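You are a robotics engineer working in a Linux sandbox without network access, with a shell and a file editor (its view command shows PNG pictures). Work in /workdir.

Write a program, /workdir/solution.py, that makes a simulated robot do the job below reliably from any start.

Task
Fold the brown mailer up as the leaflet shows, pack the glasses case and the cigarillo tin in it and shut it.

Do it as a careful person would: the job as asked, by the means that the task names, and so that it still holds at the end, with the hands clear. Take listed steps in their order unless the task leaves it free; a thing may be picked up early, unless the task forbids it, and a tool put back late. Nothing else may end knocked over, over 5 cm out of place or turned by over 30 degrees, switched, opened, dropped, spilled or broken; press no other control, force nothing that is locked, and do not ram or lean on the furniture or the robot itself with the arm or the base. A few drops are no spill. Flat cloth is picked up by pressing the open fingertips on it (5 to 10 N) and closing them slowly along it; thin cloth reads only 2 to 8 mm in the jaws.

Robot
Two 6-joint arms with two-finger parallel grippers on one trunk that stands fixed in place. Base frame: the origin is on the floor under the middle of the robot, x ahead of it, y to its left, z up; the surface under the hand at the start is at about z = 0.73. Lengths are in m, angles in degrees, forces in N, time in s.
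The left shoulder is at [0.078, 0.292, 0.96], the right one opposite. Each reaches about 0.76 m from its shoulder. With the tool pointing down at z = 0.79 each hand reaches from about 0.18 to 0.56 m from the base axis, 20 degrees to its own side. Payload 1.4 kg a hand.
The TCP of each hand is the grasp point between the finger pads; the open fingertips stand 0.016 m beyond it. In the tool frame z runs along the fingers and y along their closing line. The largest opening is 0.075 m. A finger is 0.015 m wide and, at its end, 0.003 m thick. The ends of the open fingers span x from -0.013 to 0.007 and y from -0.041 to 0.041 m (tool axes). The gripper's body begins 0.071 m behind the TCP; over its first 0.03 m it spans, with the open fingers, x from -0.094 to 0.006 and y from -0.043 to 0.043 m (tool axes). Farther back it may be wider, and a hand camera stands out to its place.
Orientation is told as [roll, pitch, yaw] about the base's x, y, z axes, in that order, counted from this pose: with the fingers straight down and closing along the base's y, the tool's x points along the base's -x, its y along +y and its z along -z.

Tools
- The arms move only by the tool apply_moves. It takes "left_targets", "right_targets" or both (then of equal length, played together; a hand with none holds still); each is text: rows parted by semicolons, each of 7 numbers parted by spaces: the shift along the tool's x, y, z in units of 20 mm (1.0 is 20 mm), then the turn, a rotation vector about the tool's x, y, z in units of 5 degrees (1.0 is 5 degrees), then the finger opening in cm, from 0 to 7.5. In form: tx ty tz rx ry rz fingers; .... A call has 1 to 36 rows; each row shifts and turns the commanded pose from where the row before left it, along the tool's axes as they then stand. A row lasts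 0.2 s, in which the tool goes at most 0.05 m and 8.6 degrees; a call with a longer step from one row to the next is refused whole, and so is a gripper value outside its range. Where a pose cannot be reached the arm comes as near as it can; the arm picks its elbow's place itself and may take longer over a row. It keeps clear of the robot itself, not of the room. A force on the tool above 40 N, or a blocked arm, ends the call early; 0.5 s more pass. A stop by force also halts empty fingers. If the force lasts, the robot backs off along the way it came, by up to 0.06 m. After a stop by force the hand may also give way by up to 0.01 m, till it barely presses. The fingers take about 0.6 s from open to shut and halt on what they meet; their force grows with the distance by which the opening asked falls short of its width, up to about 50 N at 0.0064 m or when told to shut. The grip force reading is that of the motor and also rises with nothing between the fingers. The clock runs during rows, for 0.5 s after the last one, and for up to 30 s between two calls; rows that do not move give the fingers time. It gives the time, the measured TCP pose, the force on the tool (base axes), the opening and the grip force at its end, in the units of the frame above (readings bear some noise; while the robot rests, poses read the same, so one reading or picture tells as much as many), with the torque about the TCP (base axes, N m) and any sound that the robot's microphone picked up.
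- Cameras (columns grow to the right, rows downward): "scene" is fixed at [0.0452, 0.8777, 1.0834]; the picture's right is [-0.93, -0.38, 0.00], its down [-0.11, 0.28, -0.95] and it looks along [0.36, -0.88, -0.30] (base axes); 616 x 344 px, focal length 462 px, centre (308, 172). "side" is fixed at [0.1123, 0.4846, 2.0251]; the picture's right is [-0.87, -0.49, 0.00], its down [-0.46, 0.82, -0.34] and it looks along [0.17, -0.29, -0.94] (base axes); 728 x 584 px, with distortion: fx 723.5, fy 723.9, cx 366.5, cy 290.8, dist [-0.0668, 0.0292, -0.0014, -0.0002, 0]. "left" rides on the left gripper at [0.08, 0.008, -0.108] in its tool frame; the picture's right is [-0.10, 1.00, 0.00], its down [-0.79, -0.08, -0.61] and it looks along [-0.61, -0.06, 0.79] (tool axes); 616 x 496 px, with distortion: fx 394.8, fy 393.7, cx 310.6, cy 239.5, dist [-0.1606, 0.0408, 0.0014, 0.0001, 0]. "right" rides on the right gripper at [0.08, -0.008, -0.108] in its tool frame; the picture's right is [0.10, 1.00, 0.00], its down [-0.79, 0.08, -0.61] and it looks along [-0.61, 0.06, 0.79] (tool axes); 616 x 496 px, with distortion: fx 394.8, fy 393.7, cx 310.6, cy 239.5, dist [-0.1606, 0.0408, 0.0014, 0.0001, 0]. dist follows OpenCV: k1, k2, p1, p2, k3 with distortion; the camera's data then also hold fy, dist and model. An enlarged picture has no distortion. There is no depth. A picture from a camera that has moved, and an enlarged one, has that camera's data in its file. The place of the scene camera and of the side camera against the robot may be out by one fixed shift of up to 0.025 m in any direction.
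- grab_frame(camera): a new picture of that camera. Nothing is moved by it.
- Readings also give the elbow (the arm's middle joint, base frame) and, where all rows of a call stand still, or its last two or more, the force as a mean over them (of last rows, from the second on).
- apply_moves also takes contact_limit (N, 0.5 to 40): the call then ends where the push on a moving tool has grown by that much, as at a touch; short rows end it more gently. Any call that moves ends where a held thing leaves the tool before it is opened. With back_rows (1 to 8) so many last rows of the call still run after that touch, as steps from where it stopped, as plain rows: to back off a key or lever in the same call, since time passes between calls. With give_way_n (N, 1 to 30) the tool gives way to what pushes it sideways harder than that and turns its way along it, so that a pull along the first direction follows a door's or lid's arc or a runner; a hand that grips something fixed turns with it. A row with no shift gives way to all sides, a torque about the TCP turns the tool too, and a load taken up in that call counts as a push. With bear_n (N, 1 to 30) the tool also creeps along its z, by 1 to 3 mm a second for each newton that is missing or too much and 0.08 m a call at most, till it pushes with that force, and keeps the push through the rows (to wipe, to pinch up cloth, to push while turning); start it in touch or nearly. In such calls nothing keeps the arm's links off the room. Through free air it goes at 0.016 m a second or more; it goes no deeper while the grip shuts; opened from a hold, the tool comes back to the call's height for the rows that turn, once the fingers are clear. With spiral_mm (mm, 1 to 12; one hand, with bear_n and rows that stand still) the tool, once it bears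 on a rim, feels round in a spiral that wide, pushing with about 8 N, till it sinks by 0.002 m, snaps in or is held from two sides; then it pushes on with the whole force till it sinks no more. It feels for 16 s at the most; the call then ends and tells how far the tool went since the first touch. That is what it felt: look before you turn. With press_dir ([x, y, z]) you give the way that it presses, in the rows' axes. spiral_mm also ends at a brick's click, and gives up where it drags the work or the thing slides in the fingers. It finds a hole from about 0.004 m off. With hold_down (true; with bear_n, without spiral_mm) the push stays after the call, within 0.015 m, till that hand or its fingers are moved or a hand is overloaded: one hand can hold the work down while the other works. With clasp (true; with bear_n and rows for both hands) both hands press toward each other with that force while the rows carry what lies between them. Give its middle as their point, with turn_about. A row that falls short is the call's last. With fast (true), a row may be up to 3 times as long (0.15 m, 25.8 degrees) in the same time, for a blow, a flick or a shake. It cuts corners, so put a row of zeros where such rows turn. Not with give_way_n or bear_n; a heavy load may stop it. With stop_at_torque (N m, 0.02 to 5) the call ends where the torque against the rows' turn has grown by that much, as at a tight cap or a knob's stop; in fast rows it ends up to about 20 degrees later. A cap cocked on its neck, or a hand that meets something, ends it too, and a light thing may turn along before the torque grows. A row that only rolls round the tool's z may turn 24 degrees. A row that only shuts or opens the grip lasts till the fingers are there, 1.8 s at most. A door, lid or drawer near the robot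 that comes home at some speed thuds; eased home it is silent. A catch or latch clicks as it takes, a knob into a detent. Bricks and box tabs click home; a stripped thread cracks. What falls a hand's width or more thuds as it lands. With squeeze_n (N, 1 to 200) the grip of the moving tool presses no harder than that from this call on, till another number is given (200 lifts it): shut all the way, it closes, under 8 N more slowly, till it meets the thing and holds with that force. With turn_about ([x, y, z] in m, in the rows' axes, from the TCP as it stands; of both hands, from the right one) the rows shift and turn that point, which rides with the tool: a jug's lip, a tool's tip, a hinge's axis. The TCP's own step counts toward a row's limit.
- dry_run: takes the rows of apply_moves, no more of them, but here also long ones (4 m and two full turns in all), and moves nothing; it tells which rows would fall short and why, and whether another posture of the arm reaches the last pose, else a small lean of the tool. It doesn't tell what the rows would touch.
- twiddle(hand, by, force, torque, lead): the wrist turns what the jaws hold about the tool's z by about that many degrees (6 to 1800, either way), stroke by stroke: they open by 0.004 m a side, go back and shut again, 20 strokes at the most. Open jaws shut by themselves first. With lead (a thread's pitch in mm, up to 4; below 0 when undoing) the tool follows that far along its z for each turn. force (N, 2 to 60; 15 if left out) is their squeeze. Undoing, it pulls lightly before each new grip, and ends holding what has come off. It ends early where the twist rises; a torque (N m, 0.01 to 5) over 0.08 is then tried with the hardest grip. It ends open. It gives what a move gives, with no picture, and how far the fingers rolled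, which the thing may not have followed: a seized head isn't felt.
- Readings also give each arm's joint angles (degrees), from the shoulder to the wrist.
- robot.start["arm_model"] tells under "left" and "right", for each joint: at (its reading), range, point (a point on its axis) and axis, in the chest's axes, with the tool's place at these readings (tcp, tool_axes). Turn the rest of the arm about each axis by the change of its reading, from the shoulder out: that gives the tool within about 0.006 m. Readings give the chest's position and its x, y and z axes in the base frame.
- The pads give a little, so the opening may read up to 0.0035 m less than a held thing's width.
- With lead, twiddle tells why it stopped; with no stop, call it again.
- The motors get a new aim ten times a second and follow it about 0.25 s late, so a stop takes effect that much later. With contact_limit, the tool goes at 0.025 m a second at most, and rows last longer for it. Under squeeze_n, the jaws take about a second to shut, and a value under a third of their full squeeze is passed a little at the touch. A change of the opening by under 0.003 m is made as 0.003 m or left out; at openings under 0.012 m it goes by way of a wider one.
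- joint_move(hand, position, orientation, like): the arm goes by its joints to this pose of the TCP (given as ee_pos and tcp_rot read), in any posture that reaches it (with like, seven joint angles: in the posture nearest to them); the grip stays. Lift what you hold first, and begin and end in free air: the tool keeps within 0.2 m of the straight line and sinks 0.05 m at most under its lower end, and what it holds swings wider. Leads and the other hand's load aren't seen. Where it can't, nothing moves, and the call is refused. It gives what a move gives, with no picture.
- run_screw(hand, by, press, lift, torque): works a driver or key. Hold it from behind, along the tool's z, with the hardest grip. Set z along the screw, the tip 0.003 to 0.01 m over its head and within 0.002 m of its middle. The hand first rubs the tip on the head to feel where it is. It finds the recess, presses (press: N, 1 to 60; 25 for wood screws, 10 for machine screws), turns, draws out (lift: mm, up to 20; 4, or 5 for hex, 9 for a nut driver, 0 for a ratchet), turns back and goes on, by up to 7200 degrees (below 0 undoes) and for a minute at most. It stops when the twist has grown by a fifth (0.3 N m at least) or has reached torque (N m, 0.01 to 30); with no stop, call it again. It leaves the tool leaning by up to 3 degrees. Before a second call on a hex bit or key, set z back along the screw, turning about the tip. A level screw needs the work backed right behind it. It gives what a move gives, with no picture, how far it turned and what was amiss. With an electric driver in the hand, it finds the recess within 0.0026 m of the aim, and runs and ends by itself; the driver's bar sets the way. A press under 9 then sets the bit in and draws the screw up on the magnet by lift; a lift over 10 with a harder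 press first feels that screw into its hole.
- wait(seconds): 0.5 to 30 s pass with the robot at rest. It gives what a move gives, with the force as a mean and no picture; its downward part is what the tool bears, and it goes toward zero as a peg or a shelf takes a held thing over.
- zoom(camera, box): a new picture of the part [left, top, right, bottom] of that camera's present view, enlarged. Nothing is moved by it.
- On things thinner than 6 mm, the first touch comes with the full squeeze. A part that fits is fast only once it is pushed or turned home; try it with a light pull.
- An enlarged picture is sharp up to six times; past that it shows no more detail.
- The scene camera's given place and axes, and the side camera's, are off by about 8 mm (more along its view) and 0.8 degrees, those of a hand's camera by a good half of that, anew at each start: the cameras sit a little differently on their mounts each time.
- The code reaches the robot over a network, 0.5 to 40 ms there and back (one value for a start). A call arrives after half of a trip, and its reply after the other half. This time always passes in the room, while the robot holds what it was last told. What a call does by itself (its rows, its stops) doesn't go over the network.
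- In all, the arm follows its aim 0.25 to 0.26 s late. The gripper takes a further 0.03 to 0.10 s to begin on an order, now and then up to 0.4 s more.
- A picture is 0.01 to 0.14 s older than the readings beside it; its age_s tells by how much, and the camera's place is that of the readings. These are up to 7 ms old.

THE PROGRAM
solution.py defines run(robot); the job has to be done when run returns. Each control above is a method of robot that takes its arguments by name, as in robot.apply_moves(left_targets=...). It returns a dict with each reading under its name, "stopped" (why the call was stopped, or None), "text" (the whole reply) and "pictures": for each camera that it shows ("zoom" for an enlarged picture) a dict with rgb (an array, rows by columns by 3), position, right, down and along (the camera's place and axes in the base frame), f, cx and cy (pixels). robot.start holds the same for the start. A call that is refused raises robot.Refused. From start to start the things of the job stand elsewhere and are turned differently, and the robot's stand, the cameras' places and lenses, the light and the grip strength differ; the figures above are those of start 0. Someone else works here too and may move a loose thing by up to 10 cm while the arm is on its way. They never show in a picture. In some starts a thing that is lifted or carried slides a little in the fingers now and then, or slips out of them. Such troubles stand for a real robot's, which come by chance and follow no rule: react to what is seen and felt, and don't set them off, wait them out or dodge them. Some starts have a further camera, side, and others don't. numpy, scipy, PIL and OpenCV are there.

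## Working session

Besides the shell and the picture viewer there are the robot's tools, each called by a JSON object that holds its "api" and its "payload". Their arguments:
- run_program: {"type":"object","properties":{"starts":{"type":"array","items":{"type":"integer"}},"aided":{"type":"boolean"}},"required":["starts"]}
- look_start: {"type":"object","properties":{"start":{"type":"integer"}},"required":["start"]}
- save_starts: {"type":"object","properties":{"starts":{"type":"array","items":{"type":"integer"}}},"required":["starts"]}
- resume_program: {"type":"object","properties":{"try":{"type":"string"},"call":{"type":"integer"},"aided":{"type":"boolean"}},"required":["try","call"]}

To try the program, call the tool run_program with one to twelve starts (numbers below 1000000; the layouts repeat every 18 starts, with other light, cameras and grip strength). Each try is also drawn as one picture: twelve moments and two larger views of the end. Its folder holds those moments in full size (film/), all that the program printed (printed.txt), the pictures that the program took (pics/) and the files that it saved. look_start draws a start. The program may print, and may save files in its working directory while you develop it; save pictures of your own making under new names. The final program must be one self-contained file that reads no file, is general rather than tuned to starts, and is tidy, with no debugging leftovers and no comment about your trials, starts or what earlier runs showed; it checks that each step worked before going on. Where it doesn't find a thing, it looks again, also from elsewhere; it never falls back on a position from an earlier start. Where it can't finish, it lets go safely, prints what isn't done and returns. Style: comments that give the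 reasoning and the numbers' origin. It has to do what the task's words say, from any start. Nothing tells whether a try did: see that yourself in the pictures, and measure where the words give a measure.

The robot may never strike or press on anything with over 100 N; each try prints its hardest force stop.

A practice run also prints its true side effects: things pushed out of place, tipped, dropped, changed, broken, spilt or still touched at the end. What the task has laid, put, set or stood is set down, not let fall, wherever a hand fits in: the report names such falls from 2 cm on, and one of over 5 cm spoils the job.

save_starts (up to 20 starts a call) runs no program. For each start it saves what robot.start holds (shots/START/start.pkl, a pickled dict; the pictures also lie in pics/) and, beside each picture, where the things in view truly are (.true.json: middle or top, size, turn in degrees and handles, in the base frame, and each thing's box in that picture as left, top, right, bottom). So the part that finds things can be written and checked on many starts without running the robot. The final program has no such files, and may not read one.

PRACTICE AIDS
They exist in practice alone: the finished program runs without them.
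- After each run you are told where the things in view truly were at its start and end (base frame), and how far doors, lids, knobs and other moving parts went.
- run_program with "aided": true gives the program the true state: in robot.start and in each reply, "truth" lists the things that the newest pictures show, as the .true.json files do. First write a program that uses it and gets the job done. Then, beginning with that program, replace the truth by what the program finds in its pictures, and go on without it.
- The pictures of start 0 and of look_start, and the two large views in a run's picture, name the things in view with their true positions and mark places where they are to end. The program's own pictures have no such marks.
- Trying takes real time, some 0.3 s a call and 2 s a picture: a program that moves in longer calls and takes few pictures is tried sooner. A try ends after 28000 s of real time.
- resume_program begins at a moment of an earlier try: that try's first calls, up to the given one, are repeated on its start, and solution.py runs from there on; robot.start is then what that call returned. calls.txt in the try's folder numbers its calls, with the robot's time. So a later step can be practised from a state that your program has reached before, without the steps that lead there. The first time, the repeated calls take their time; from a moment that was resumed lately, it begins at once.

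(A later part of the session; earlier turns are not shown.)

{"api": "run_program", "payload": {"starts": [130,132,138,140,145,163], "aided": true}}

```text
start 130: the program ran to its end; ended at 809 s after 525 calls; force stops 0; side effects: glasses case was dropped, not set down; glasses case was let fall 8 cm into its place; picture: runs/068_start130/film.png
truly, at the start (base frame, m): brown mailer middle [0.401, 0.142, 0.731], turned -122.0 degrees; glasses case middle [0.486, -0.202, 0.748], turned 176.0 degrees; brown mailer inside top [0.405, 0.14, 0.733], turned -122.0 degrees; cigarillo tin middle [0.479, -0.29, 0.747], turned 176.0 degrees; brown mailer front wall middle [0.323, 0.191, 0.731], turned to 0.0 degrees (shut 90.0, open 0.0); brown mailer right inner wall middle [0.292, -0.033, 0.731], turned to 0.0 degrees (shut 90.0, open 0.0); brown mailer right front ear middle [0.259, 0.088, 0.731], turned to -0.0 degrees (shut 90.0, open 0.0); brown mailer left front ear middle [0.388, 0.293, 0.731], turned to -0.0 degrees (shut 90.0, open 0.0); brown mailer right back ear middle [0.414, -0.01, 0.731], turned to 0.0 degrees (shut 90.0, open 0.0); brown mailer back wall middle [0.48, 0.092, 0.731], turned to -0.0 degrees (shut 90.0, open 0.0); brown mailer right outer wall middle [0.331, 0.029, 0.731], turned to -0.0 degrees (shut 90.0, open 0.0); brown mailer left outer wall middle [0.472, 0.254, 0.731], turned to -0.0 degrees (shut 90.0, open 0.0); brown mailer right wall top middle [0.311, -0.002, 0.731], turned to 0.0 degrees (shut 90.0, open 0.0); brown mailer right lid wing middle [0.498, -0.052, 0.731], turned to 0.0 degrees (shut 90.0, open 0.0); grey parts board middle [0.482, -0.245, 0.734], turned 176.0 degrees; brown mailer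 left wall top middle [0.491, 0.286, 0.731], turned to 0.0 degrees (shut 90.0, open 0.0)
truly, at the end (base frame, m): brown mailer middle [0.378, 0.174, 0.731], turned -86.0 degrees; glasses case middle [0.379, 0.161, 0.743], turned -86.0 degrees; brown mailer inside top [0.382, 0.174, 0.733], turned -86.0 degrees; cigarillo tin middle [0.479, -0.29, 0.747], turned 176.0 degrees; brown mailer left lid wing middle [0.431, 0.29, 0.857], turned to 0.0 degrees (shut 90.0, open 0.0); brown mailer left wall top middle [0.372, 0.269, 0.8], turned to 89.9 degrees (shut 90.0, open 0.0); brown mailer left front ear middle [0.339, 0.266, 0.765], turned to 89.5 degrees (shut 90.0, open 0.0); brown mailer left outer wall middle [0.371, 0.272, 0.766], turned to 89.6 degrees (shut 90.0, open 0.0); brown mailer left inner wall middle [0.372, 0.265, 0.766], turned to 89.5 degrees (shut 90.0, open 0.0); brown mailer left back ear middle [0.405, 0.271, 0.764], turned to 89.5 degrees (shut 90.0, open 0.0); brown mailer tuck flap middle [0.439, 0.178, 0.945], turned to -0.0 degrees (shut 90.0, open 0.0); grey parts board middle [0.482, -0.245, 0.734], turned 176.0 degrees; brown mailer lid middle [0.438, 0.178, 0.857], turned to -0.1 degrees (shut 90.0, open 0.0); brown mailer front wall middle [0.319, 0.17, 0.765], turned to 89.1 degrees (shut 90.0, open 0.0); brown mailer back wall middle [0.437, 0.178, 0.766], turned to 89.4 degrees (shut 90.0, open 0.0); brown mailer right lid wing middle [0.446, 0.066, 0.857], turned to 0.0 degrees (shut 90.0, open 0.0)
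truly, parts that move: brown mailer front wall turns from 90 (shut) to 0 (open) degrees: 0 at the start, 0 to 150.7 on the way, 89.1 at the end; brown mailer right inner wall turns from 90 (shut) to 0 (open) degrees: 0 at the start, 0 to 110.6 on the way, 89.6 at the end; brown mailer right front ear turns from 90 (shut) to 0 (open) degrees: -0 at the start, -42.9 to 153.1 on the way, 89.5 at the end; brown mailer left front ear turns from 90 (shut) to 0 (open) degrees: -0 at the start, -38.3 to 153 on the way, 89.5 at the end; brown mailer right back ear turns from 90 (shut) to 0 (open) degrees: 0 at the start, 0 to 155.1 on the way, 89.5 at the end; brown mailer back wall turns from 90 (shut) to 0 (open) degrees: -0 at the start, -0.9 to 89.6 on the way, 89.4 at the end; brown mailer right outer wall turns from 90 (shut) to 0 (open) degrees: -0 at the start, -0.1 to 90.3 on the way, 89.6 at the end; brown mailer left outer wall turns from 90 (shut) to 0 (open) degrees: -0 at the start, -0 to 90.3 on the way, 89.6 at the end
257.1 #169 TROUBLE the panel did not come up
567.4 #372 TROUBLE right hand out of reach, approached as far as the arm can: row 1 (row 1: the arm can't tak
603.2 #399 TROUBLE the glasses case does not stay where it is seen
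653.4 #431 TROUBLE the glasses case does not stay where it is seen
703.4 #463 TROUBLE the glasses case does not stay where it is seen
751.1 #491 TROUBLE the glasses case does not stay where it is seen
Not done: pack the glasses case (the glasses case does not stay where it is seen).
END 809 s

start 132: the program ran to its end; ended at 797 s after 502 calls; force stops 0; side effects: glasses case was dropped, not set down; glasses case was let fall 8 cm into its place; picture: runs/068_start132/film.png
truly, at the start (base frame, m): brown mailer middle [0.341, 0.135, 0.731], turned -54.0 degrees; glasses case middle [0.458, -0.284, 0.748], turned 150.0 degrees; brown mailer inside top [0.344, 0.137, 0.733], turned -54.0 degrees; cigarillo tin middle [0.413, -0.36, 0.747], turned 150.0 degrees; brown mailer front wall middle [0.266, 0.081, 0.731], turned to 0.0 degrees (shut 90.0, open 0.0); brown mailer right front ear middle [0.337, -0.017, 0.731], turned to -0.0 degrees (shut 90.0, open 0.0); brown mailer left front ear middle [0.196, 0.18, 0.731], turned to -0.0 degrees (shut 90.0, open 0.0); brown mailer right outer wall middle [0.418, 0.027, 0.731], turned to -0.0 degrees (shut 90.0, open 0.0); brown mailer left outer wall middle [0.264, 0.242, 0.731], turned to -0.0 degrees (shut 90.0, open 0.0); brown mailer right wall top middle [0.44, -0.003, 0.731], turned to 0.0 degrees (shut 90.0, open 0.0); brown mailer back wall middle [0.417, 0.189, 0.731], turned to -0.0 degrees (shut 90.0, open 0.0); brown mailer right inner wall middle [0.461, -0.033, 0.731], turned to 0.0 degrees (shut 90.0, open 0.0); brown mailer left wall top middle [0.242, 0.273, 0.731], turned to 0.0 degrees (shut 90.0, open 0.0); brown mailer right back ear middle [0.486, 0.09, 0.731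], turned to 0.0 degrees (shut 90.0, open 0.0); brown mailer left back ear middle [0.345, 0.287, 0.731], turned to 0.0 degrees (shut 90.0, open 0.0); brown mailer left inner wall middle [0.22, 0.303, 0.731], turned to 0.0 degrees (shut 90.0, open 0.0)
truly, at the end (base frame, m): brown mailer middle [0.377, 0.172, 0.731], turned -88.0 degrees; glasses case middle [0.375, 0.156, 0.743], turned -87.0 degrees; brown mailer inside top [0.381, 0.173, 0.733], turned -88.0 degrees; cigarillo tin middle [0.413, -0.36, 0.747], turned 150.0 degrees; brown mailer left lid wing middle [0.433, 0.287, 0.857], turned to 0.2 degrees (shut 90.0, open 0.0); brown mailer left wall top middle [0.373, 0.268, 0.8], turned to 89.5 degrees (shut 90.0, open 0.0); brown mailer left front ear middle [0.34, 0.266, 0.765], turned to 89.5 degrees (shut 90.0, open 0.0); brown mailer left outer wall middle [0.373, 0.271, 0.766], turned to 89.6 degrees (shut 90.0, open 0.0); brown mailer left inner wall middle [0.373, 0.264, 0.766], turned to 89.9 degrees (shut 90.0, open 0.0); brown mailer left back ear middle [0.406, 0.269, 0.764], turned to 89.5 degrees (shut 90.0, open 0.0); grey parts board middle [0.436, -0.321, 0.734], turned 150.0 degrees; brown mailer tuck flap middle [0.438, 0.175, 0.945], turned to 0.0 degrees (shut 90.0, open 0.0); brown mailer lid middle [0.437, 0.175, 0.857], turned to -0.2 degrees (shut 90.0, open 0.0); brown mailer front wall middle [0.318, 0.17, 0.765], turned to 89.1 degrees (shut 90.0, open 0.0); brown mailer back wall middle [0.436, 0.175, 0.766], turned to 89.5 degrees (shut 90.0, open 0.0); brown mailer right lid wing middle [0.442, 0.063, 0.857], turned to -0.5 degrees (shut 90.0, open 0.0)
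truly, parts that move: brown mailer front wall turns from 90 (shut) to 0 (open) degrees: 0 at the start, 0 to 150.2 on the way, 89.1 at the end; brown mailer right front ear turns from 90 (shut) to 0 (open) degrees: -0 at the start, -41.2 to 153.1 on the way, 89.5 at the end; brown mailer left front ear turns from 90 (shut) to 0 (open) degrees: -0 at the start, -35.9 to 152.9 on the way, 89.5 at the end; brown mailer right outer wall turns from 90 (shut) to 0 (open) degrees: -0 at the start, -0 to 90.3 on the way, 89.6 at the end; brown mailer left outer wall turns from 90 (shut) to 0 (open) degrees: -0 at the start, -0 to 89.8 on the way, 89.6 at the end; brown mailer right wall top turns from 90 (shut) to 0 (open) degrees: 0 at the start, 0 to 93.1 on the way, 87.2 at the end; brown mailer back wall turns from 90 (shut) to 0 (open) degrees: -0 at the start, -0 to 92.3 on the way, 89.5 at the end; brown mailer right inner wall turns from 90 (shut) to 0 (open) degrees: 0 at the start, -0.9 to 109.6 on the way, 92.2 at the end
549.6 #344 TROUBLE test drop
585.5 #370 TROUBLE the glasses case does not stay where it is seen
635.8 #402 TROUBLE the glasses case does not stay where it is seen
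686.3 #434 TROUBLE the glasses case does not stay where it is seen
737.6 #466 TROUBLE the glasses case does not stay where it is seen
Not done: pack the glasses case (the glasses case does not stay where it is seen).
END 797 s

start 138: the program ran to its end; ended at 873 s after 569 calls; force stops 0; side effects: glasses case was dropped, not set down; glasses case was let fall 7 cm into its place; picture: runs/068_start138/film.png
truly, at the start (base frame, m): brown mailer middle [0.449, 0.151, 0.731], turned -64.0 degrees; glasses case middle [0.588, -0.322, 0.748], turned 140.0 degrees; brown mailer inside top [0.453, 0.152, 0.733], turned -64.0 degrees; cigarillo tin middle [0.532, -0.39, 0.747], turned 140.0 degrees; brown mailer front wall middle [0.365, 0.11, 0.731], turned to 0.0 degrees (shut 90.0, open 0.0); brown mailer left front ear middle [0.314, 0.22, 0.731], turned to -0.0 degrees (shut 90.0, open 0.0); brown mailer right front ear middle [0.419, 0.001, 0.731], turned to -0.0 degrees (shut 90.0, open 0.0); brown mailer left outer wall middle [0.392, 0.27, 0.731], turned to -0.0 degrees (shut 90.0, open 0.0); brown mailer right outer wall middle [0.506, 0.031, 0.731], turned to -0.0 degrees (shut 90.0, open 0.0); brown mailer left wall top middle [0.375, 0.304, 0.731], turned to 0.0 degrees (shut 90.0, open 0.0); brown mailer right wall top middle [0.523, -0.003, 0.731], turned to 0.0 degrees (shut 90.0, open 0.0); brown mailer back wall middle [0.533, 0.191, 0.731], turned to -0.0 degrees (shut 90.0, open 0.0); brown mailer left inner wall middle [0.36, 0.337, 0.731], turned to 0.0 degrees (shut 90.0, open 0.0); brown mailer right inner wall middle [0.539, -0.036, 0.731], turned to 0.0 degrees (shut 90.0, open 0.0); brown mailer left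 back ear middle [0.479, 0.3, 0.731], turned to 0.0 degrees (shut 90.0, open 0.0); brown mailer right back ear middle [0.584, 0.081, 0.731], turned to 0.0 degrees (shut 90.0, open 0.0)
truly, at the end (base frame, m): brown mailer middle [0.377, 0.169, 0.731], turned -88.0 degrees; glasses case middle [0.383, 0.162, 0.743], turned -86.0 degrees; brown mailer inside top [0.381, 0.17, 0.733], turned -88.0 degrees; cigarillo tin middle [0.385, 0.172, 0.763], turned -89.0 degrees; brown mailer left wall top middle [0.373, 0.265, 0.8], turned to 84.3 degrees (shut 90.0, open 0.0); brown mailer left front ear middle [0.34, 0.263, 0.764], turned to 89.5 degrees (shut 90.0, open 0.0); brown mailer left outer wall middle [0.373, 0.268, 0.766], turned to 89.6 degrees (shut 90.0, open 0.0); brown mailer left inner wall middle [0.373, 0.261, 0.767], turned to 95.1 degrees (shut 90.0, open 0.0); brown mailer left lid wing middle [0.375, 0.253, 0.772], turned to 97.4 degrees (shut 90.0, open 0.0); brown mailer left back ear middle [0.405, 0.266, 0.764], turned to 89.5 degrees (shut 90.0, open 0.0); brown mailer lid middle [0.378, 0.169, 0.797], turned to 91.4 degrees (shut 90.0, open 0.0); brown mailer front wall middle [0.318, 0.167, 0.765], turned to 89.3 degrees (shut 90.0, open 0.0); brown mailer tuck flap middle [0.321, 0.167, 0.764], turned to 88.2 degrees (shut 90.0, open 0.0); brown mailer back wall middle [0.436, 0.172, 0.766], turned to 90.9 degrees (shut 90.0, open 0.0); grey parts board middle [0.561, -0.355, 0.734], turned 140.0 degrees; brown mailer right wall top middle [0.381, 0.074, 0.8], turned to 88.3 degrees (shut 90.0, open 0.0)
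truly, parts that move: brown mailer front wall turns from 90 (shut) to 0 (open) degrees: 0 at the start, 0 to 149.9 on the way, 89.3 at the end; brown mailer left front ear turns from 90 (shut) to 0 (open) degrees: -0 at the start, -34.9 to 152.7 on the way, 89.5 at the end; brown mailer right front ear turns from 90 (shut) to 0 (open) degrees: -0 at the start, -39.8 to 153 on the way, 89.5 at the end; brown mailer left outer wall turns from 90 (shut) to 0 (open) degrees: -0 at the start, -0 to 89.9 on the way, 89.6 at the end; brown mailer right outer wall turns from 90 (shut) to 0 (open) degrees: -0 at the start, -0.1 to 90.4 on the way, 89.6 at the end; brown mailer left wall top turns from 90 (shut) to 0 (open) degrees: 0 at the start, 0 to 84.4 on the way, 84.3 at the end; brown mailer right wall top turns from 90 (shut) to 0 (open) degrees: 0 at the start, 0 to 100.1 on the way, 88.3 at the end; brown mailer back wall turns from 90 (shut) to 0 (open) degrees: -0 at the start, -0.7 to 91 on the way, 90.9 at the end
533.0 #341 TROUBLE test drop
557.9 #358 TROUBLE the right hand has missed its grip
634.7 #419 TROUBLE test drop
663.6 #441 TROUBLE stopped in row 6 (right hand): the held thing left the tool; the commanded pose is now the
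END 873 s

start 140: the program ran to its end; ended at 802 s after 525 calls; force stops 0; side effects: glasses case was dropped, not set down; glasses case was let fall 6 cm into its place; picture: runs/068_start140/film.png
truly, at the start (base frame, m): brown mailer middle [0.443, 0.123, 0.731], turned -68.0 degrees; glasses case middle [0.541, -0.22, 0.748], turned 153.0 degrees; brown mailer inside top [0.447, 0.125, 0.733], turned -68.0 degrees; cigarillo tin middle [0.501, -0.298, 0.747], turned 153.0 degrees; brown mailer left inner wall middle [0.365, 0.315, 0.731], turned to 0.0 degrees (shut 90.0, open 0.0); brown mailer left wall top middle [0.379, 0.281, 0.731], turned to 0.0 degrees (shut 90.0, open 0.0); brown mailer left outer wall middle [0.393, 0.246, 0.731], turned to -0.0 degrees (shut 90.0, open 0.0); brown mailer left front ear middle [0.313, 0.201, 0.731], turned to -0.0 degrees (shut 90.0, open 0.0); brown mailer left back ear middle [0.482, 0.27, 0.731], turned to 0.0 degrees (shut 90.0, open 0.0); brown mailer left lid wing middle [0.572, 0.297, 0.731], turned to 0.0 degrees (shut 90.0, open 0.0); grey parts board middle [0.521, -0.258, 0.734], turned 153.0 degrees
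truly, at the end (base frame, m): brown mailer middle [0.38, 0.182, 0.731], turned -85.0 degrees; glasses case middle [0.387, 0.167, 0.743], turned -86.0 degrees; brown mailer inside top [0.384, 0.183, 0.733], turned -85.0 degrees; cigarillo tin middle [0.501, -0.298, 0.747], turned 153.0 degrees; brown mailer left lid wing middle [0.432, 0.299, 0.857], turned to 0.2 degrees (shut 90.0, open 0.0); brown mailer left wall top middle [0.373, 0.277, 0.8], turned to 83.8 degrees (shut 90.0, open 0.0); brown mailer left front ear middle [0.34, 0.275, 0.765], turned to 89.5 degrees (shut 90.0, open 0.0); brown mailer left outer wall middle [0.373, 0.281, 0.766], turned to 89.6 degrees (shut 90.0, open 0.0); brown mailer left inner wall middle [0.373, 0.274, 0.767], turned to 95.6 degrees (shut 90.0, open 0.0); brown mailer left back ear middle [0.406, 0.28, 0.764], turned to 89.5 degrees (shut 90.0, open 0.0); brown mailer tuck flap middle [0.441, 0.187, 0.945], turned to -0.0 degrees (shut 90.0, open 0.0); brown mailer lid middle [0.44, 0.187, 0.857], turned to 0.1 degrees (shut 90.0, open 0.0); brown mailer front wall middle [0.321, 0.178, 0.765], turned to 89.3 degrees (shut 90.0, open 0.0); grey parts board middle [0.521, -0.258, 0.734], turned 153.0 degrees; brown mailer back wall middle [0.44, 0.187, 0.766], turned to 89.4 degrees (shut 90.0, open 0.0); brown mailer right lid wing middle [0.45, 0.075, 0.857], turned to -0.8 degrees (shut 90.0, open 0.0)
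truly, parts that move: brown mailer left inner wall turns from 90 (shut) to 0 (open) degrees: 0 at the start, 0 to 104.6 on the way, 95.6 at the end; brown mailer left wall top turns from 90 (shut) to 0 (open) degrees: 0 at the start, 0 to 86.8 on the way, 83.8 at the end; brown mailer left outer wall turns from 90 (shut) to 0 (open) degrees: -0 at the start, -0 to 89.8 on the way, 89.6 at the end; brown mailer left front ear turns from 90 (shut) to 0 (open) degrees: -0 at the start, -19.5 to 152.2 on the way, 89.5 at the end; brown mailer left back ear turns from 90 (shut) to 0 (open) degrees: 0 at the start, 0 to 155.9 on the way, 89.5 at the end; brown mailer left lid wing turns from 90 (shut) to 0 (open) degrees: 0 at the start, 0 to 0.2 on the way, 0.2 at the end; brown mailer right front ear turns from 90 (shut) to 0 (open) degrees: -0 at the start, -25.2 to 152.7 on the way, 89.5 at the end; brown mailer right wall top turns from 90 (shut) to 0 (open) degrees: 0 at the start, 0 to 94.4 on the way, 89.3 at the end
333.3 #216 TROUBLE the panel did not come up
559.3 #366 TROUBLE test drop
595.4 #393 TROUBLE the glasses case does not stay where it is seen
644.5 #425 TROUBLE the glasses case does not stay where it is seen
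694.0 #457 TROUBLE the glasses case does not stay where it is seen
743.6 #489 TROUBLE the glasses case does not stay where it is seen
Not done: pack the glasses case (the glasses case does not stay where it is seen).
END 802 s

start 145: the program ran to its end; ended at 807 s after 518 calls; force stops 0; side effects: glasses case was dropped, not set down; glasses case was let fall 9 cm into its place; picture: runs/068_start145/film.png
truly, at the start (base frame, m): brown mailer middle [0.31, 0.297, 0.731], turned -62.0 degrees; glasses case middle [0.345, -0.119, 0.748], turned 66.0 degrees; brown mailer inside top [0.313, 0.299, 0.733], turned -62.0 degrees; cigarillo tin middle [0.265, -0.083, 0.747], turned 66.0 degrees; brown mailer left outer wall middle [0.247, 0.413, 0.731], turned to -0.0 degrees (shut 90.0, open 0.0); brown mailer front wall middle [0.228, 0.253, 0.731], turned to 0.0 degrees (shut 90.0, open 0.0); grey parts board middle [0.306, -0.101, 0.734], turned 66.0 degrees; brown mailer back wall middle [0.392, 0.341, 0.731], turned to -0.0 degrees (shut 90.0, open 0.0); brown mailer left front ear middle [0.172, 0.36, 0.731], turned to -0.0 degrees (shut 90.0, open 0.0); brown mailer left back ear middle [0.333, 0.447, 0.731], turned to 0.0 degrees (shut 90.0, open 0.0); brown mailer left wall top middle [0.229, 0.446, 0.731], turned to 0.0 degrees (shut 90.0, open 0.0); brown mailer right front ear middle [0.287, 0.146, 0.731], turned to -0.0 degrees (shut 90.0, open 0.0); brown mailer left inner wall middle [0.212, 0.479, 0.731], turned to 0.0 degrees (shut 90.0, open 0.0); brown mailer right outer wall middle [0.373, 0.18, 0.731], turned to -0.0 degrees (shut 90.0, open 0.0); brown mailer right inner wall middle [0.408, 0.115, 0.731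], turned to 0.0 degrees (shut 90.0, open 0.0); brown mailer right back ear middle [0.448, 0.233, 0.731], turned to 0.0 degrees (shut 90.0, open 0.0)
truly, at the end (base frame, m): brown mailer middle [0.375, 0.178, 0.731], turned -94.0 degrees; glasses case middle [0.378, 0.157, 0.743], turned 85.0 degrees; brown mailer inside top [0.379, 0.178, 0.733], turned -94.0 degrees; cigarillo tin middle [0.262, -0.083, 0.747], turned 69.0 degrees; brown mailer left lid wing middle [0.443, 0.286, 0.857], turned to 0.0 degrees (shut 90.0, open 0.0); brown mailer left wall top middle [0.381, 0.273, 0.8], turned to 83.3 degrees (shut 90.0, open 0.0); brown mailer left front ear middle [0.349, 0.275, 0.764], turned to 89.5 degrees (shut 90.0, open 0.0); brown mailer left outer wall middle [0.381, 0.276, 0.766], turned to 89.6 degrees (shut 90.0, open 0.0); brown mailer left inner wall middle [0.381, 0.269, 0.767], turned to 96.1 degrees (shut 90.0, open 0.0); grey parts board middle [0.306, -0.101, 0.734], turned 66.0 degrees; brown mailer left back ear middle [0.414, 0.271, 0.764], turned to 89.5 degrees (shut 90.0, open 0.0); brown mailer tuck flap middle [0.438, 0.174, 0.945], turned to 0.0 degrees (shut 90.0, open 0.0); brown mailer lid middle [0.436, 0.174, 0.857], turned to -0.8 degrees (shut 90.0, open 0.0); brown mailer front wall middle [0.316, 0.182, 0.765], turned to 90.1 degrees (shut 90.0, open 0.0); brown mailer back wall middle [0.434, 0.174, 0.766], turned to 89.4 degrees (shut 90.0, open 0.0); brown mailer right lid wing middle [0.429, 0.062, 0.857], turned to 0.0 degrees (shut 90.0, open 0.0)
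truly, parts that move: brown mailer left outer wall turns from 90 (shut) to 0 (open) degrees: -0 at the start, -0 to 90 on the way, 89.6 at the end; brown mailer front wall turns from 90 (shut) to 0 (open) degrees: 0 at the start, 0 to 146.6 on the way, 90.1 at the end; brown mailer back wall turns from 90 (shut) to 0 (open) degrees: -0 at the start, -0.5 to 89.4 on the way, 89.4 at the end; brown mailer left front ear turns from 90 (shut) to 0 (open) degrees: -0 at the start, -22.6 to 152.4 on the way, 89.5 at the end; brown mailer left back ear turns from 90 (shut) to 0 (open) degrees: 0 at the start, 0 to 150.1 on the way, 89.5 at the end; brown mailer left wall top turns from 90 (shut) to 0 (open) degrees: 0 at the start, 0 to 92.9 on the way, 83.3 at the end; brown mailer right front ear turns from 90 (shut) to 0 (open) degrees: -0 at the start, -27.9 to 152.6 on the way, 89.5 at the end; brown mailer left inner wall turns from 90 (shut) to 0 (open) degrees: 0 at the start, 0 to 109.5 on the way, 96.1 at the end
609.9 #384 TROUBLE stopped in row 9 (right hand): the held thing left the tool; the commanded pose is now the
639.3 #410 TROUBLE test drop
674.9 #437 TROUBLE the glasses case does not stay where it is seen
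723.7 #468 TROUBLE the glasses case does not stay where it is seen
749.0 #482 TROUBLE the glasses case is not where it was
Not done: pack the glasses case (the glasses case does not stay where it is seen).
END 807 s

start 163: the program ran to its end; ended at 903 s after 583 calls; force stops 0; side effects: glasses case was dropped, not set down; cigarillo tin was dropped, not set down; glasses case was let fall 8 cm into its place; cigarillo tin was let fall 6 cm into its place; picture: runs/068_start163/film.png
truly, at the start (base frame, m): brown mailer middle [0.31, 0.297, 0.731], turned -62.0 degrees; glasses case middle [0.345, -0.119, 0.748], turned 66.0 degrees; brown mailer inside top [0.313, 0.299, 0.733], turned -62.0 degrees; cigarillo tin middle [0.265, -0.083, 0.747], turned 66.0 degrees; brown mailer left outer wall middle [0.247, 0.413, 0.731], turned to -0.0 degrees (shut 90.0, open 0.0); brown mailer back wall middle [0.392, 0.341, 0.731], turned to -0.0 degrees (shut 90.0, open 0.0); brown mailer left back ear middle [0.333, 0.447, 0.731], turned to 0.0 degrees (shut 90.0, open 0.0); brown mailer left wall top middle [0.229, 0.446, 0.731], turned to 0.0 degrees (shut 90.0, open 0.0); brown mailer front wall middle [0.228, 0.253, 0.731], turned to 0.0 degrees (shut 90.0, open 0.0); grey parts board middle [0.306, -0.101, 0.734], turned 66.0 degrees; brown mailer left front ear middle [0.172, 0.36, 0.731], turned to -0.0 degrees (shut 90.0, open 0.0); brown mailer right front ear middle [0.287, 0.146, 0.731], turned to -0.0 degrees (shut 90.0, open 0.0); brown mailer left inner wall middle [0.212, 0.479, 0.731], turned to 0.0 degrees (shut 90.0, open 0.0); brown mailer right inner wall middle [0.408, 0.115, 0.731], turned to 0.0 degrees (shut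 90.0, open 0.0); brown mailer right wall top middle [0.39, 0.147, 0.731], turned to 0.0 degrees (shut 90.0, open 0.0); brown mailer lid middle [0.472, 0.384, 0.731], turned to -0.0 degrees (shut 90.0, open 0.0)
truly, at the end (base frame, m): brown mailer middle [0.384, 0.17, 0.731], turned -89.0 degrees; glasses case middle [0.39, 0.164, 0.743], turned 92.0 degrees; brown mailer inside top [0.388, 0.17, 0.733], turned -89.0 degrees; cigarillo tin middle [0.39, 0.172, 0.763], turned 91.0 degrees; brown mailer left wall top middle [0.382, 0.265, 0.8], turned to 88.2 degrees (shut 90.0, open 0.0); brown mailer left front ear middle [0.349, 0.264, 0.764], turned to 89.5 degrees (shut 90.0, open 0.0); brown mailer left outer wall middle [0.382, 0.268, 0.766], turned to 89.6 degrees (shut 90.0, open 0.0); brown mailer left inner wall middle [0.382, 0.261, 0.766], turned to 91.2 degrees (shut 90.0, open 0.0); brown mailer left lid wing middle [0.384, 0.253, 0.772], turned to 97.4 degrees (shut 90.0, open 0.0); grey parts board middle [0.306, -0.101, 0.734], turned 66.0 degrees; brown mailer left back ear middle [0.414, 0.265, 0.764], turned to 89.5 degrees (shut 90.0, open 0.0); brown mailer lid middle [0.384, 0.17, 0.797], turned to 91.3 degrees (shut 90.0, open 0.0); brown mailer front wall middle [0.324, 0.169, 0.765], turned to 89.4 degrees (shut 90.0, open 0.0); brown mailer tuck flap middle [0.327, 0.169, 0.764], turned to 88.3 degrees (shut 90.0, open 0.0); brown mailer back wall middle [0.442, 0.171, 0.766], turned to 90.9 degrees (shut 90.0, open 0.0); brown mailer right wall top middle [0.385, 0.075, 0.8], turned to 89.1 degrees (shut 90.0, open 0.0)
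truly, parts that move: brown mailer left outer wall turns from 90 (shut) to 0 (open) degrees: -0 at the start, -0 to 90.1 on the way, 89.6 at the end; brown mailer back wall turns from 90 (shut) to 0 (open) degrees: -0 at the start, -0.3 to 91 on the way, 90.9 at the end; brown mailer left back ear turns from 90 (shut) to 0 (open) degrees: 0 at the start, 0 to 152.8 on the way, 89.5 at the end; brown mailer left wall top turns from 90 (shut) to 0 (open) degrees: 0 at the start, 0 to 98.9 on the way, 88.2 at the end; brown mailer front wall turns from 90 (shut) to 0 (open) degrees: 0 at the start, 0 to 146.5 on the way, 89.4 at the end; brown mailer left front ear turns from 90 (shut) to 0 (open) degrees: -0 at the start, -22.6 to 152.6 on the way, 89.5 at the end; brown mailer right front ear turns from 90 (shut) to 0 (open) degrees: -0 at the start, -27.9 to 153.1 on the way, 89.5 at the end; brown mailer left inner wall turns from 90 (shut) to 0 (open) degrees: 0 at the start, 0 to 109.3 on the way, 91.2 at the end
603.0 #379 TROUBLE test drop
688.1 #451 TROUBLE test drop
END 903 s
```

```bash
cd /workdir; sed -n '/TEST DROP/,$p' runs/068_start132/log.txt | grep -v "best" | cut -c1-150 | head -22; echo; sed -n '/TEST DROP/,/-- 14/p' runs/068_start138/log.txt | grep -v "best\|let_go" | cut -c1-150 | head -64; echo; grep -B4 -A14 "#384 TROUBLE" runs/068_start145/log.txt | grep -v best | cut -c1-150; grep -B5 "#372 TROUBLE" runs/068_start130/log.txt | cut -c1-250
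```

```text
   TEST DROP glasses case [ -9. -11.   0.]
548.2 #343 in_jaws:2252 |  case 377 157 834 3 t10 | r [-3 -12 99] e[-4 -4 -5] g52 F[4 5 -1]
   SOUND ['thud']
549.6 #344 in_jaws:2253 |  case 378 157 743 3 t0 | r [-2 -11 99] e[-3 -3 -5] g60 F[3 2 -1]
549.6 #344 TROUBLE test drop
553.9 #345 hands_off:2044 |  | r [-2 -10 101] e[-2 -2 -3] g0 F[1 0 -1]
555.2 #346 let_go:1263 |  | r [-2 -10 101] e[-2 -1 -3] g30 F[0 1 -2]
556.4 #347 let_go:1271 |  | r [-5 -24 145] e[0 -1 5] g30 F[2 4 0]
556.4 #350 recover:2064 0.5s LOOK m0.95 box [ 1.4  1.5 -0.5]  
558.8 #351 travel:1064 |  | l [-68 251 221] e[2 2 -3] g75 F[-2 -1 -1]
561.7 #352 travel:1064 |  | r [7 -1 102] e[-2 -3 -1] g59 F[-3 -5 -1]
565.6 #354 travel:1064 |  | r [-6 -16 40] e[-3 -3 -1] g66 F[0 0 1]
572.1 #360 travel:1064 |  | r [7 0 103] e[-2 -2 -1] g59 F[-3 -4 -1]
575.6 #362 travel:1064 |  | r [7 1 103] e[-3 -2 -1] g59 F[-2 -4 0]
579.4 #364 travel:1064 |  | r [-6 -14 41] e[-3 -1 -1] g66 F[0 0 1]
585.5 #369 travel:1064 |  | r [8 0 104] e[-1 -2 0] g59 F[-4 -4 0]
585.5 #370 TROUBLE the glasses case does not stay where it is seen
586.6 #371 let_go:1263 |  | r [8 1 104] e[-1 -2 0] g59 F[-3 -3 0]
587.8 #372 let_go:1271 |  | r [3 -11 147] e[-1 2 7] g59 F[0 1 0]
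589.6 #373 travel:1064 |  | l [-67 251 222] e[3 2 -2] g75 F[-1 0 0]
594.0 #374 travel:1064 |  | r [-101 -423 223] e[-1 -2 -1] g75 F[1 1 1]
596.7 #375 survey:1183 |  | l [-37 161 291] e[2 3 -4] g0 F[0 1 -1] r [-61 -294 295] e[-2 -1 0] g0 F[-2 -1 -3]

   TEST DROP glasses case [-10.   3.   0.]
531.6 #340 in_jaws:2252 |  case 374 167 828 3 t8 | r [-10 -1 88] e[-9 -6 -16] g52 F[3 4 -2]
533.0 #341 in_jaws:2253 |  case 376 170 743 3 t0 | r [-7 4 94] e[-6 -1 -10] g60 F[0 -1 0]
533.0 #341 TROUBLE test drop
537.1 #342 hands_off:2044 |  | r [-6 3 95] e[-5 -2 -9] g0 F[2 2 -1]
539.7 #347 recover:2064 0.4s LOOK m0.95 box [ 0.2 -1.7 -0.5]  
542.0 #348 travel:1064 |  | l [-69 254 224] e[0 -2 0] g75 F[-1 -1 -1]
545.1 #349 travel:1064 |  | r [7 2 99] e[-2 -1 -5] g59 F[-3 -4 0]
548.8 #351 travel:1064 |  box 383 171 4 t0 case 376 170 744 3 t0 | r [-10 3 44] e[0 0 2] g66 F[1 -1 3]
553.4 #357 pick_up:1826 |  box 381 170 3 t0 case 375 170 744 3 t0 | r [-4 10 33] e[6 6 21] g66 F[2 -2 7]
557.9 #358 pick_up:1828 |  case 394 175 743 2 t0 | r [-13 15 26] e[-3 11 15] g0 F[-2 -2 7]
557.9 #358 TROUBLE the right hand has missed its grip
561.3 #363 recover:2064 0.4s LOOK m0.93 box [ 0.5 -2.7  0.3]  
563.6 #364 travel:1064 |  | l [-66 256 225] e[1 -1 1] g75 F[-1 0 0]
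566.7 #365 travel:1064 |  | r [7 0 99] e[-2 -2 -5] g59 F[-2 -4 0]
570.4 #367 travel:1064 |  | r [6 7 36] e[-2 -1 -5] g66 F[-3 -4 1]
575.0 #373 pick_up:1826 |  box 379 169 3 t0 case 391 173 743 2 t0 | r [10 7 11] e[1 -1 -1] g66 F[1 -1 2]
577.1 #374 pick_up:1828 |  box 380 170 3 t0 case 388 173 744 2 t0 | r [8 8 10] e[0 0 -2] g53 F[-1 -1 4]
579.0 #375 pick_up:1831 | lid=-0 case 383 167 825 2 t2 | r [4 3 89] e[-4 -5 -14] g53 F[0 0 -1]
582.1 #376 travel:1064 |  case 353 -40 832 3 t2 | r [-40 -203 98] e[-4 -6 -6] g53 F[1 2 -2]
582.1 #379 pack:1849 0.5s LOOK m0.96 box [ 0.3 -2.6  0.1]  
585.6 #380 pack:1851 |  case 384 160 827 3 t2 | r [6 -3 94] e[-3 -6 -10] g53 F[-3 -4 -2]
588.7 #385 pack:1854 |  case 385 163 827 3 t1 | r [6 -1 92] e[-3 -4 -1] g53 F[1 1 -1]
593.4 #390 pack:1856 |  case 383 160 746 4 t2 | r [2 -4 13] e[-7 -7 -11] g53 F[1 0 0]
594.5 #391 pack:1860 |  case 384 161 744 4 t0 | r [3 -3 10] e[-6 -5 0] g54 F[-1 -3 6]
595.6 #392 pack:1861 |  box 379 170 3 t0 case 384 161 743 4 t0 | r [6 -1 10] e[-3 -4 -2] g59 F[2 0 2]
597.9 #393 pack:1862 |  | r [-13 -20 108] e[-3 -3 -6] g59 F[5 3 1]
597.9 #396 pack:1863 0.4s LOOK m0.93 box [ 0.4 -1.7 -0. ]  
-- 13 pack the cigarillo tin #396
600.2 #397 travel:1064 |  | l [-66 255 225] e[1 0 1] g75 F[-1 0 0]
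607.7 #398 travel:1064 |  | r [74 -527 113] e[-3 -2 -1] g75 F[-3 1 -1]
610.5 #400 travel:1064 |  | r [119 -568 40] e[-5 -3 -3] g75 F[0 0 1]
614.7 #406 pick_up:1826 |  | r [121 -565 11] e[-2 0 -2] g75 F[-1 1 2]
618.0 #407 pick_up:1828 |   tin 531 -391 747 230 t0 | r [121 -566 11] e[-2 -1 -2] g48 F[0 0 4]
619.3 #408 pick_up:1831 |   tin 530 -391 778 230 t0 | r [120 -566 40] e[-3 -1 -3] g48 F[1 0 -3]
625.6 #409 travel:1064 |   tin 351 -35 832 2 t9 | r [-38 -200 99] e[-2 -3 -5] g48 F[1 1 -2]
625.6 #412 pack:1849 0.5s LOOK m0.96 box [ 0.4 -1.7 -0.1]  
628.8 #413 pack:1851 |   tin 387 165 829 2 t9 | r [11 -2 96] e[2 -4 -8] g48 F[-4 -3 0]
   TEST DROP cigarillo tin [ -6. -19.   0.]
633.0 #418 in_jaws:2252 |   tin 380 148 834 3 t9 | r [1 -20 100] e[-1 -3 -4] g48 F[3 3 -1]
634.7 #419 in_jaws:2253 |   tin 375 150 763 22 t0 | r [1 -19 100] e[-2 -3 -4] g60 F[2 2 0]
634.7 #419 TROUBLE test drop
638.9 #420 hands_off:2044 |  | r [2 -19 100] e[-1 -3 -4] g0 F[2 3 0]
641.3 #425 recover:2064 0.5s LOOK m0.94 box [ 0.6 -1.4 -0.2]  
643.6 #426 travel:1064 |  | l [-67 255 225] e[1 0 1] g75 F[1 0 -1]
646.5 #427 travel:1064 |  | r [8 0 98] e[-1 -2 -5] g55 F[-4 -5 0]
650.0 #429 travel:1064 |  | r [8 0 99] e[-2 -2 -5] g55 F[-3 -4 0]
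653.9 #431 travel:1064 |  | r [-10 -13 58] e[-2 -2 -4] g62 F[1 1 1]
658.1 #437 pick_up:1826 |  case 383 161 743 4 t0  tin 374 150 763 22 t0 | r [-7 -10 34] e[1 2 1] g62 F[1 -1 2]
660.2 #438 pick_up:1828 |  box 378 170 3 t0  tin 374 149 763 23 t0 | r [-8 -10 27] e[0 1 -5] g50 F[-1 -1 3]
   STOP stopped in row 6 (right hand): the held thing left the tool; the commanded pose is now the measured one
663.6 #441 pick_up:1831 |   tin 382 149 763 25 t0 | r [-10 -10 105] e[0 0 0] g29 F[-1 -1 0]
663.6 #441 TROUBLE stopped in row 6 (right hand): the held thing left the tool; the commanded pose is now the
665.2 #442 hands_off:2044 |  | r [-9 -11 105] e[0 -1 1] g0 F[-1 -1 0]
667.6 #447 recover:2064 0.4s LOOK m0.94 box [ 1.  -1.3 -0.3]  
669.9 #448 travel:1064 |  | l [-68 255 223] e[-1 1 -1] g75 F[2 1 2]
673.6 #449 travel:1064 |  | r [10 3 102] e[1 1 -2] g55 F[-3 -4 0]
677.6 #451 travel:1064 |  | r [-1 -14 60] e[-1 -1 -2] g62 F[-4 -4 -1]
681.1 #456 pick_up:1826 |  | r [-2 -14 29] e[-2 -2 -4] g62 F[-1 0 1]
683.2 #457 pick_up:1828 |   tin 381 149 763 25 t0 | r [0 -12 29] e[0 0 -3] g49 F[-1 -1 3]
684.9 #458 pick_up:1831 | wingR=-1  tin 379 145 837 25 t0 | r [-1 -15 102] e[-1 -2 -2] g49 F[-1 -2 -2]
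688.2 #459 travel:1064 |   tin 349 -42 834 2 t3 | r [-40 -200 100] e[-4 -3 -4] g49 F[3 1 -1]
688.2 #462 pack:1849 0.5s LOOK m0.96 box [ 0.9 -1.5 -0.2]  
691.6 #463 pack:1851 |   tin 385 159 829 2 t5 | r [8 0 97] e[-1 -3 -7] g48 F[-4 -4 -1]

604.2 #380 pick_up:1828 |  case 342 -117 749 156 t0 | r [-27 -301 11] e[-4 -2 -2] g52 F[-1 0 4]
605.5 #381 pick_up:1831 |  case 342 -117 777 156 t0 | r [-27 -301 39] e[-5 -3 -4] g52 F[-1 0 -2]
   STOP stopped in row 9 (right hand): the held thing left the tool; the commanded pose is now the measured one
609.9 #384 travel:1064 |  case 345 -22 748 174 t6 | r [-37 -197 104] e[0 0 0] g33 F[0 0 0]
609.9 #384 TROUBLE stopped in row 9 (right hand): the held thing left the tool; the commanded pose is now the
611.4 #385 hands_off:2044 |  | r [-38 -198 103] e[0 -1 0] g0 F[0 -1 0]
612.8 #386 let_go:1263 |  | r [-37 -198 103] e[0 -1 0] g30 F[0 0 0]
613.9 #387 let_go:1271 |  | r [-43 -216 138] e[0 -1 -1] g30 F[0 0 -1]
613.9 #390 recover:2064 0.5s LOOK m0.97 box [-0.1 -1.3  0.5]  
616.3 #391 travel:1064 |  | l [-90 237 223] e[0 -1 -1] g74 F[3 -1 0]
619.4 #392 travel:1064 |  | r [-31 -236 112] e[-1 0 -2] g75 F[-2 -2 0]
622.3 #394 travel:1064 |  | r [-21 -197 34] e[-2 -4 -1] g75 F[-1 1 0]
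624.4 #397 pick_up:1826 |  | r [-22 -197 9] e[-3 -4 5] g75 F[-1 -1 6]
626.9 #398 pick_up:1828 |  case 335 -19 748 174 t6  tin 262 -83 747 159 t0 | r [-29 -195 9] e[-9 -1 4] g52 F[-1 -1 7]
628.2 #399 pick_up:1831 |  case 340 -19 771 173 t6 | r [-24 -195 31] e[-4 -1 -4] g52 F[1 1 -3]
630.6 #400 travel:1064 |  case 322 -24 834 175 t11 | r [-39 -200 99] e[-4 -3 -5] g52 F[2 1 -2]
630.6 #403 pack:1849 0.4s LOOK m0.96 box [-0.2 -0.6  0.5] front-3 
556.9 #363 pack:1849 0.4s LOOK m0.94 box [ 1.3 -0.9  0. ] front-6 
560.3 #364 pack:1851 |  case 395 171 837 3 t10 | r [15 1 102] e[6 -2 -2] g52 F[-2 -1 0]
   TEST DROP glasses case [-4. -5.  0.]
563.9 #369 in_jaws:2252 |  case 377 159 818 4 t9 | r [-2 -11 81] e[-8 -9 -23] g52 F[4 4 -2]
567.4 #372 in_jaws:2253 |  case 380 161 743 4 t0 | r [1 -9 91] e[0 0 0] g60 F[0 0 0]
567.4 #372 TROUBLE right hand out of reach, approached as far as the arm can: row 1 (row 1: the arm can't tak
```

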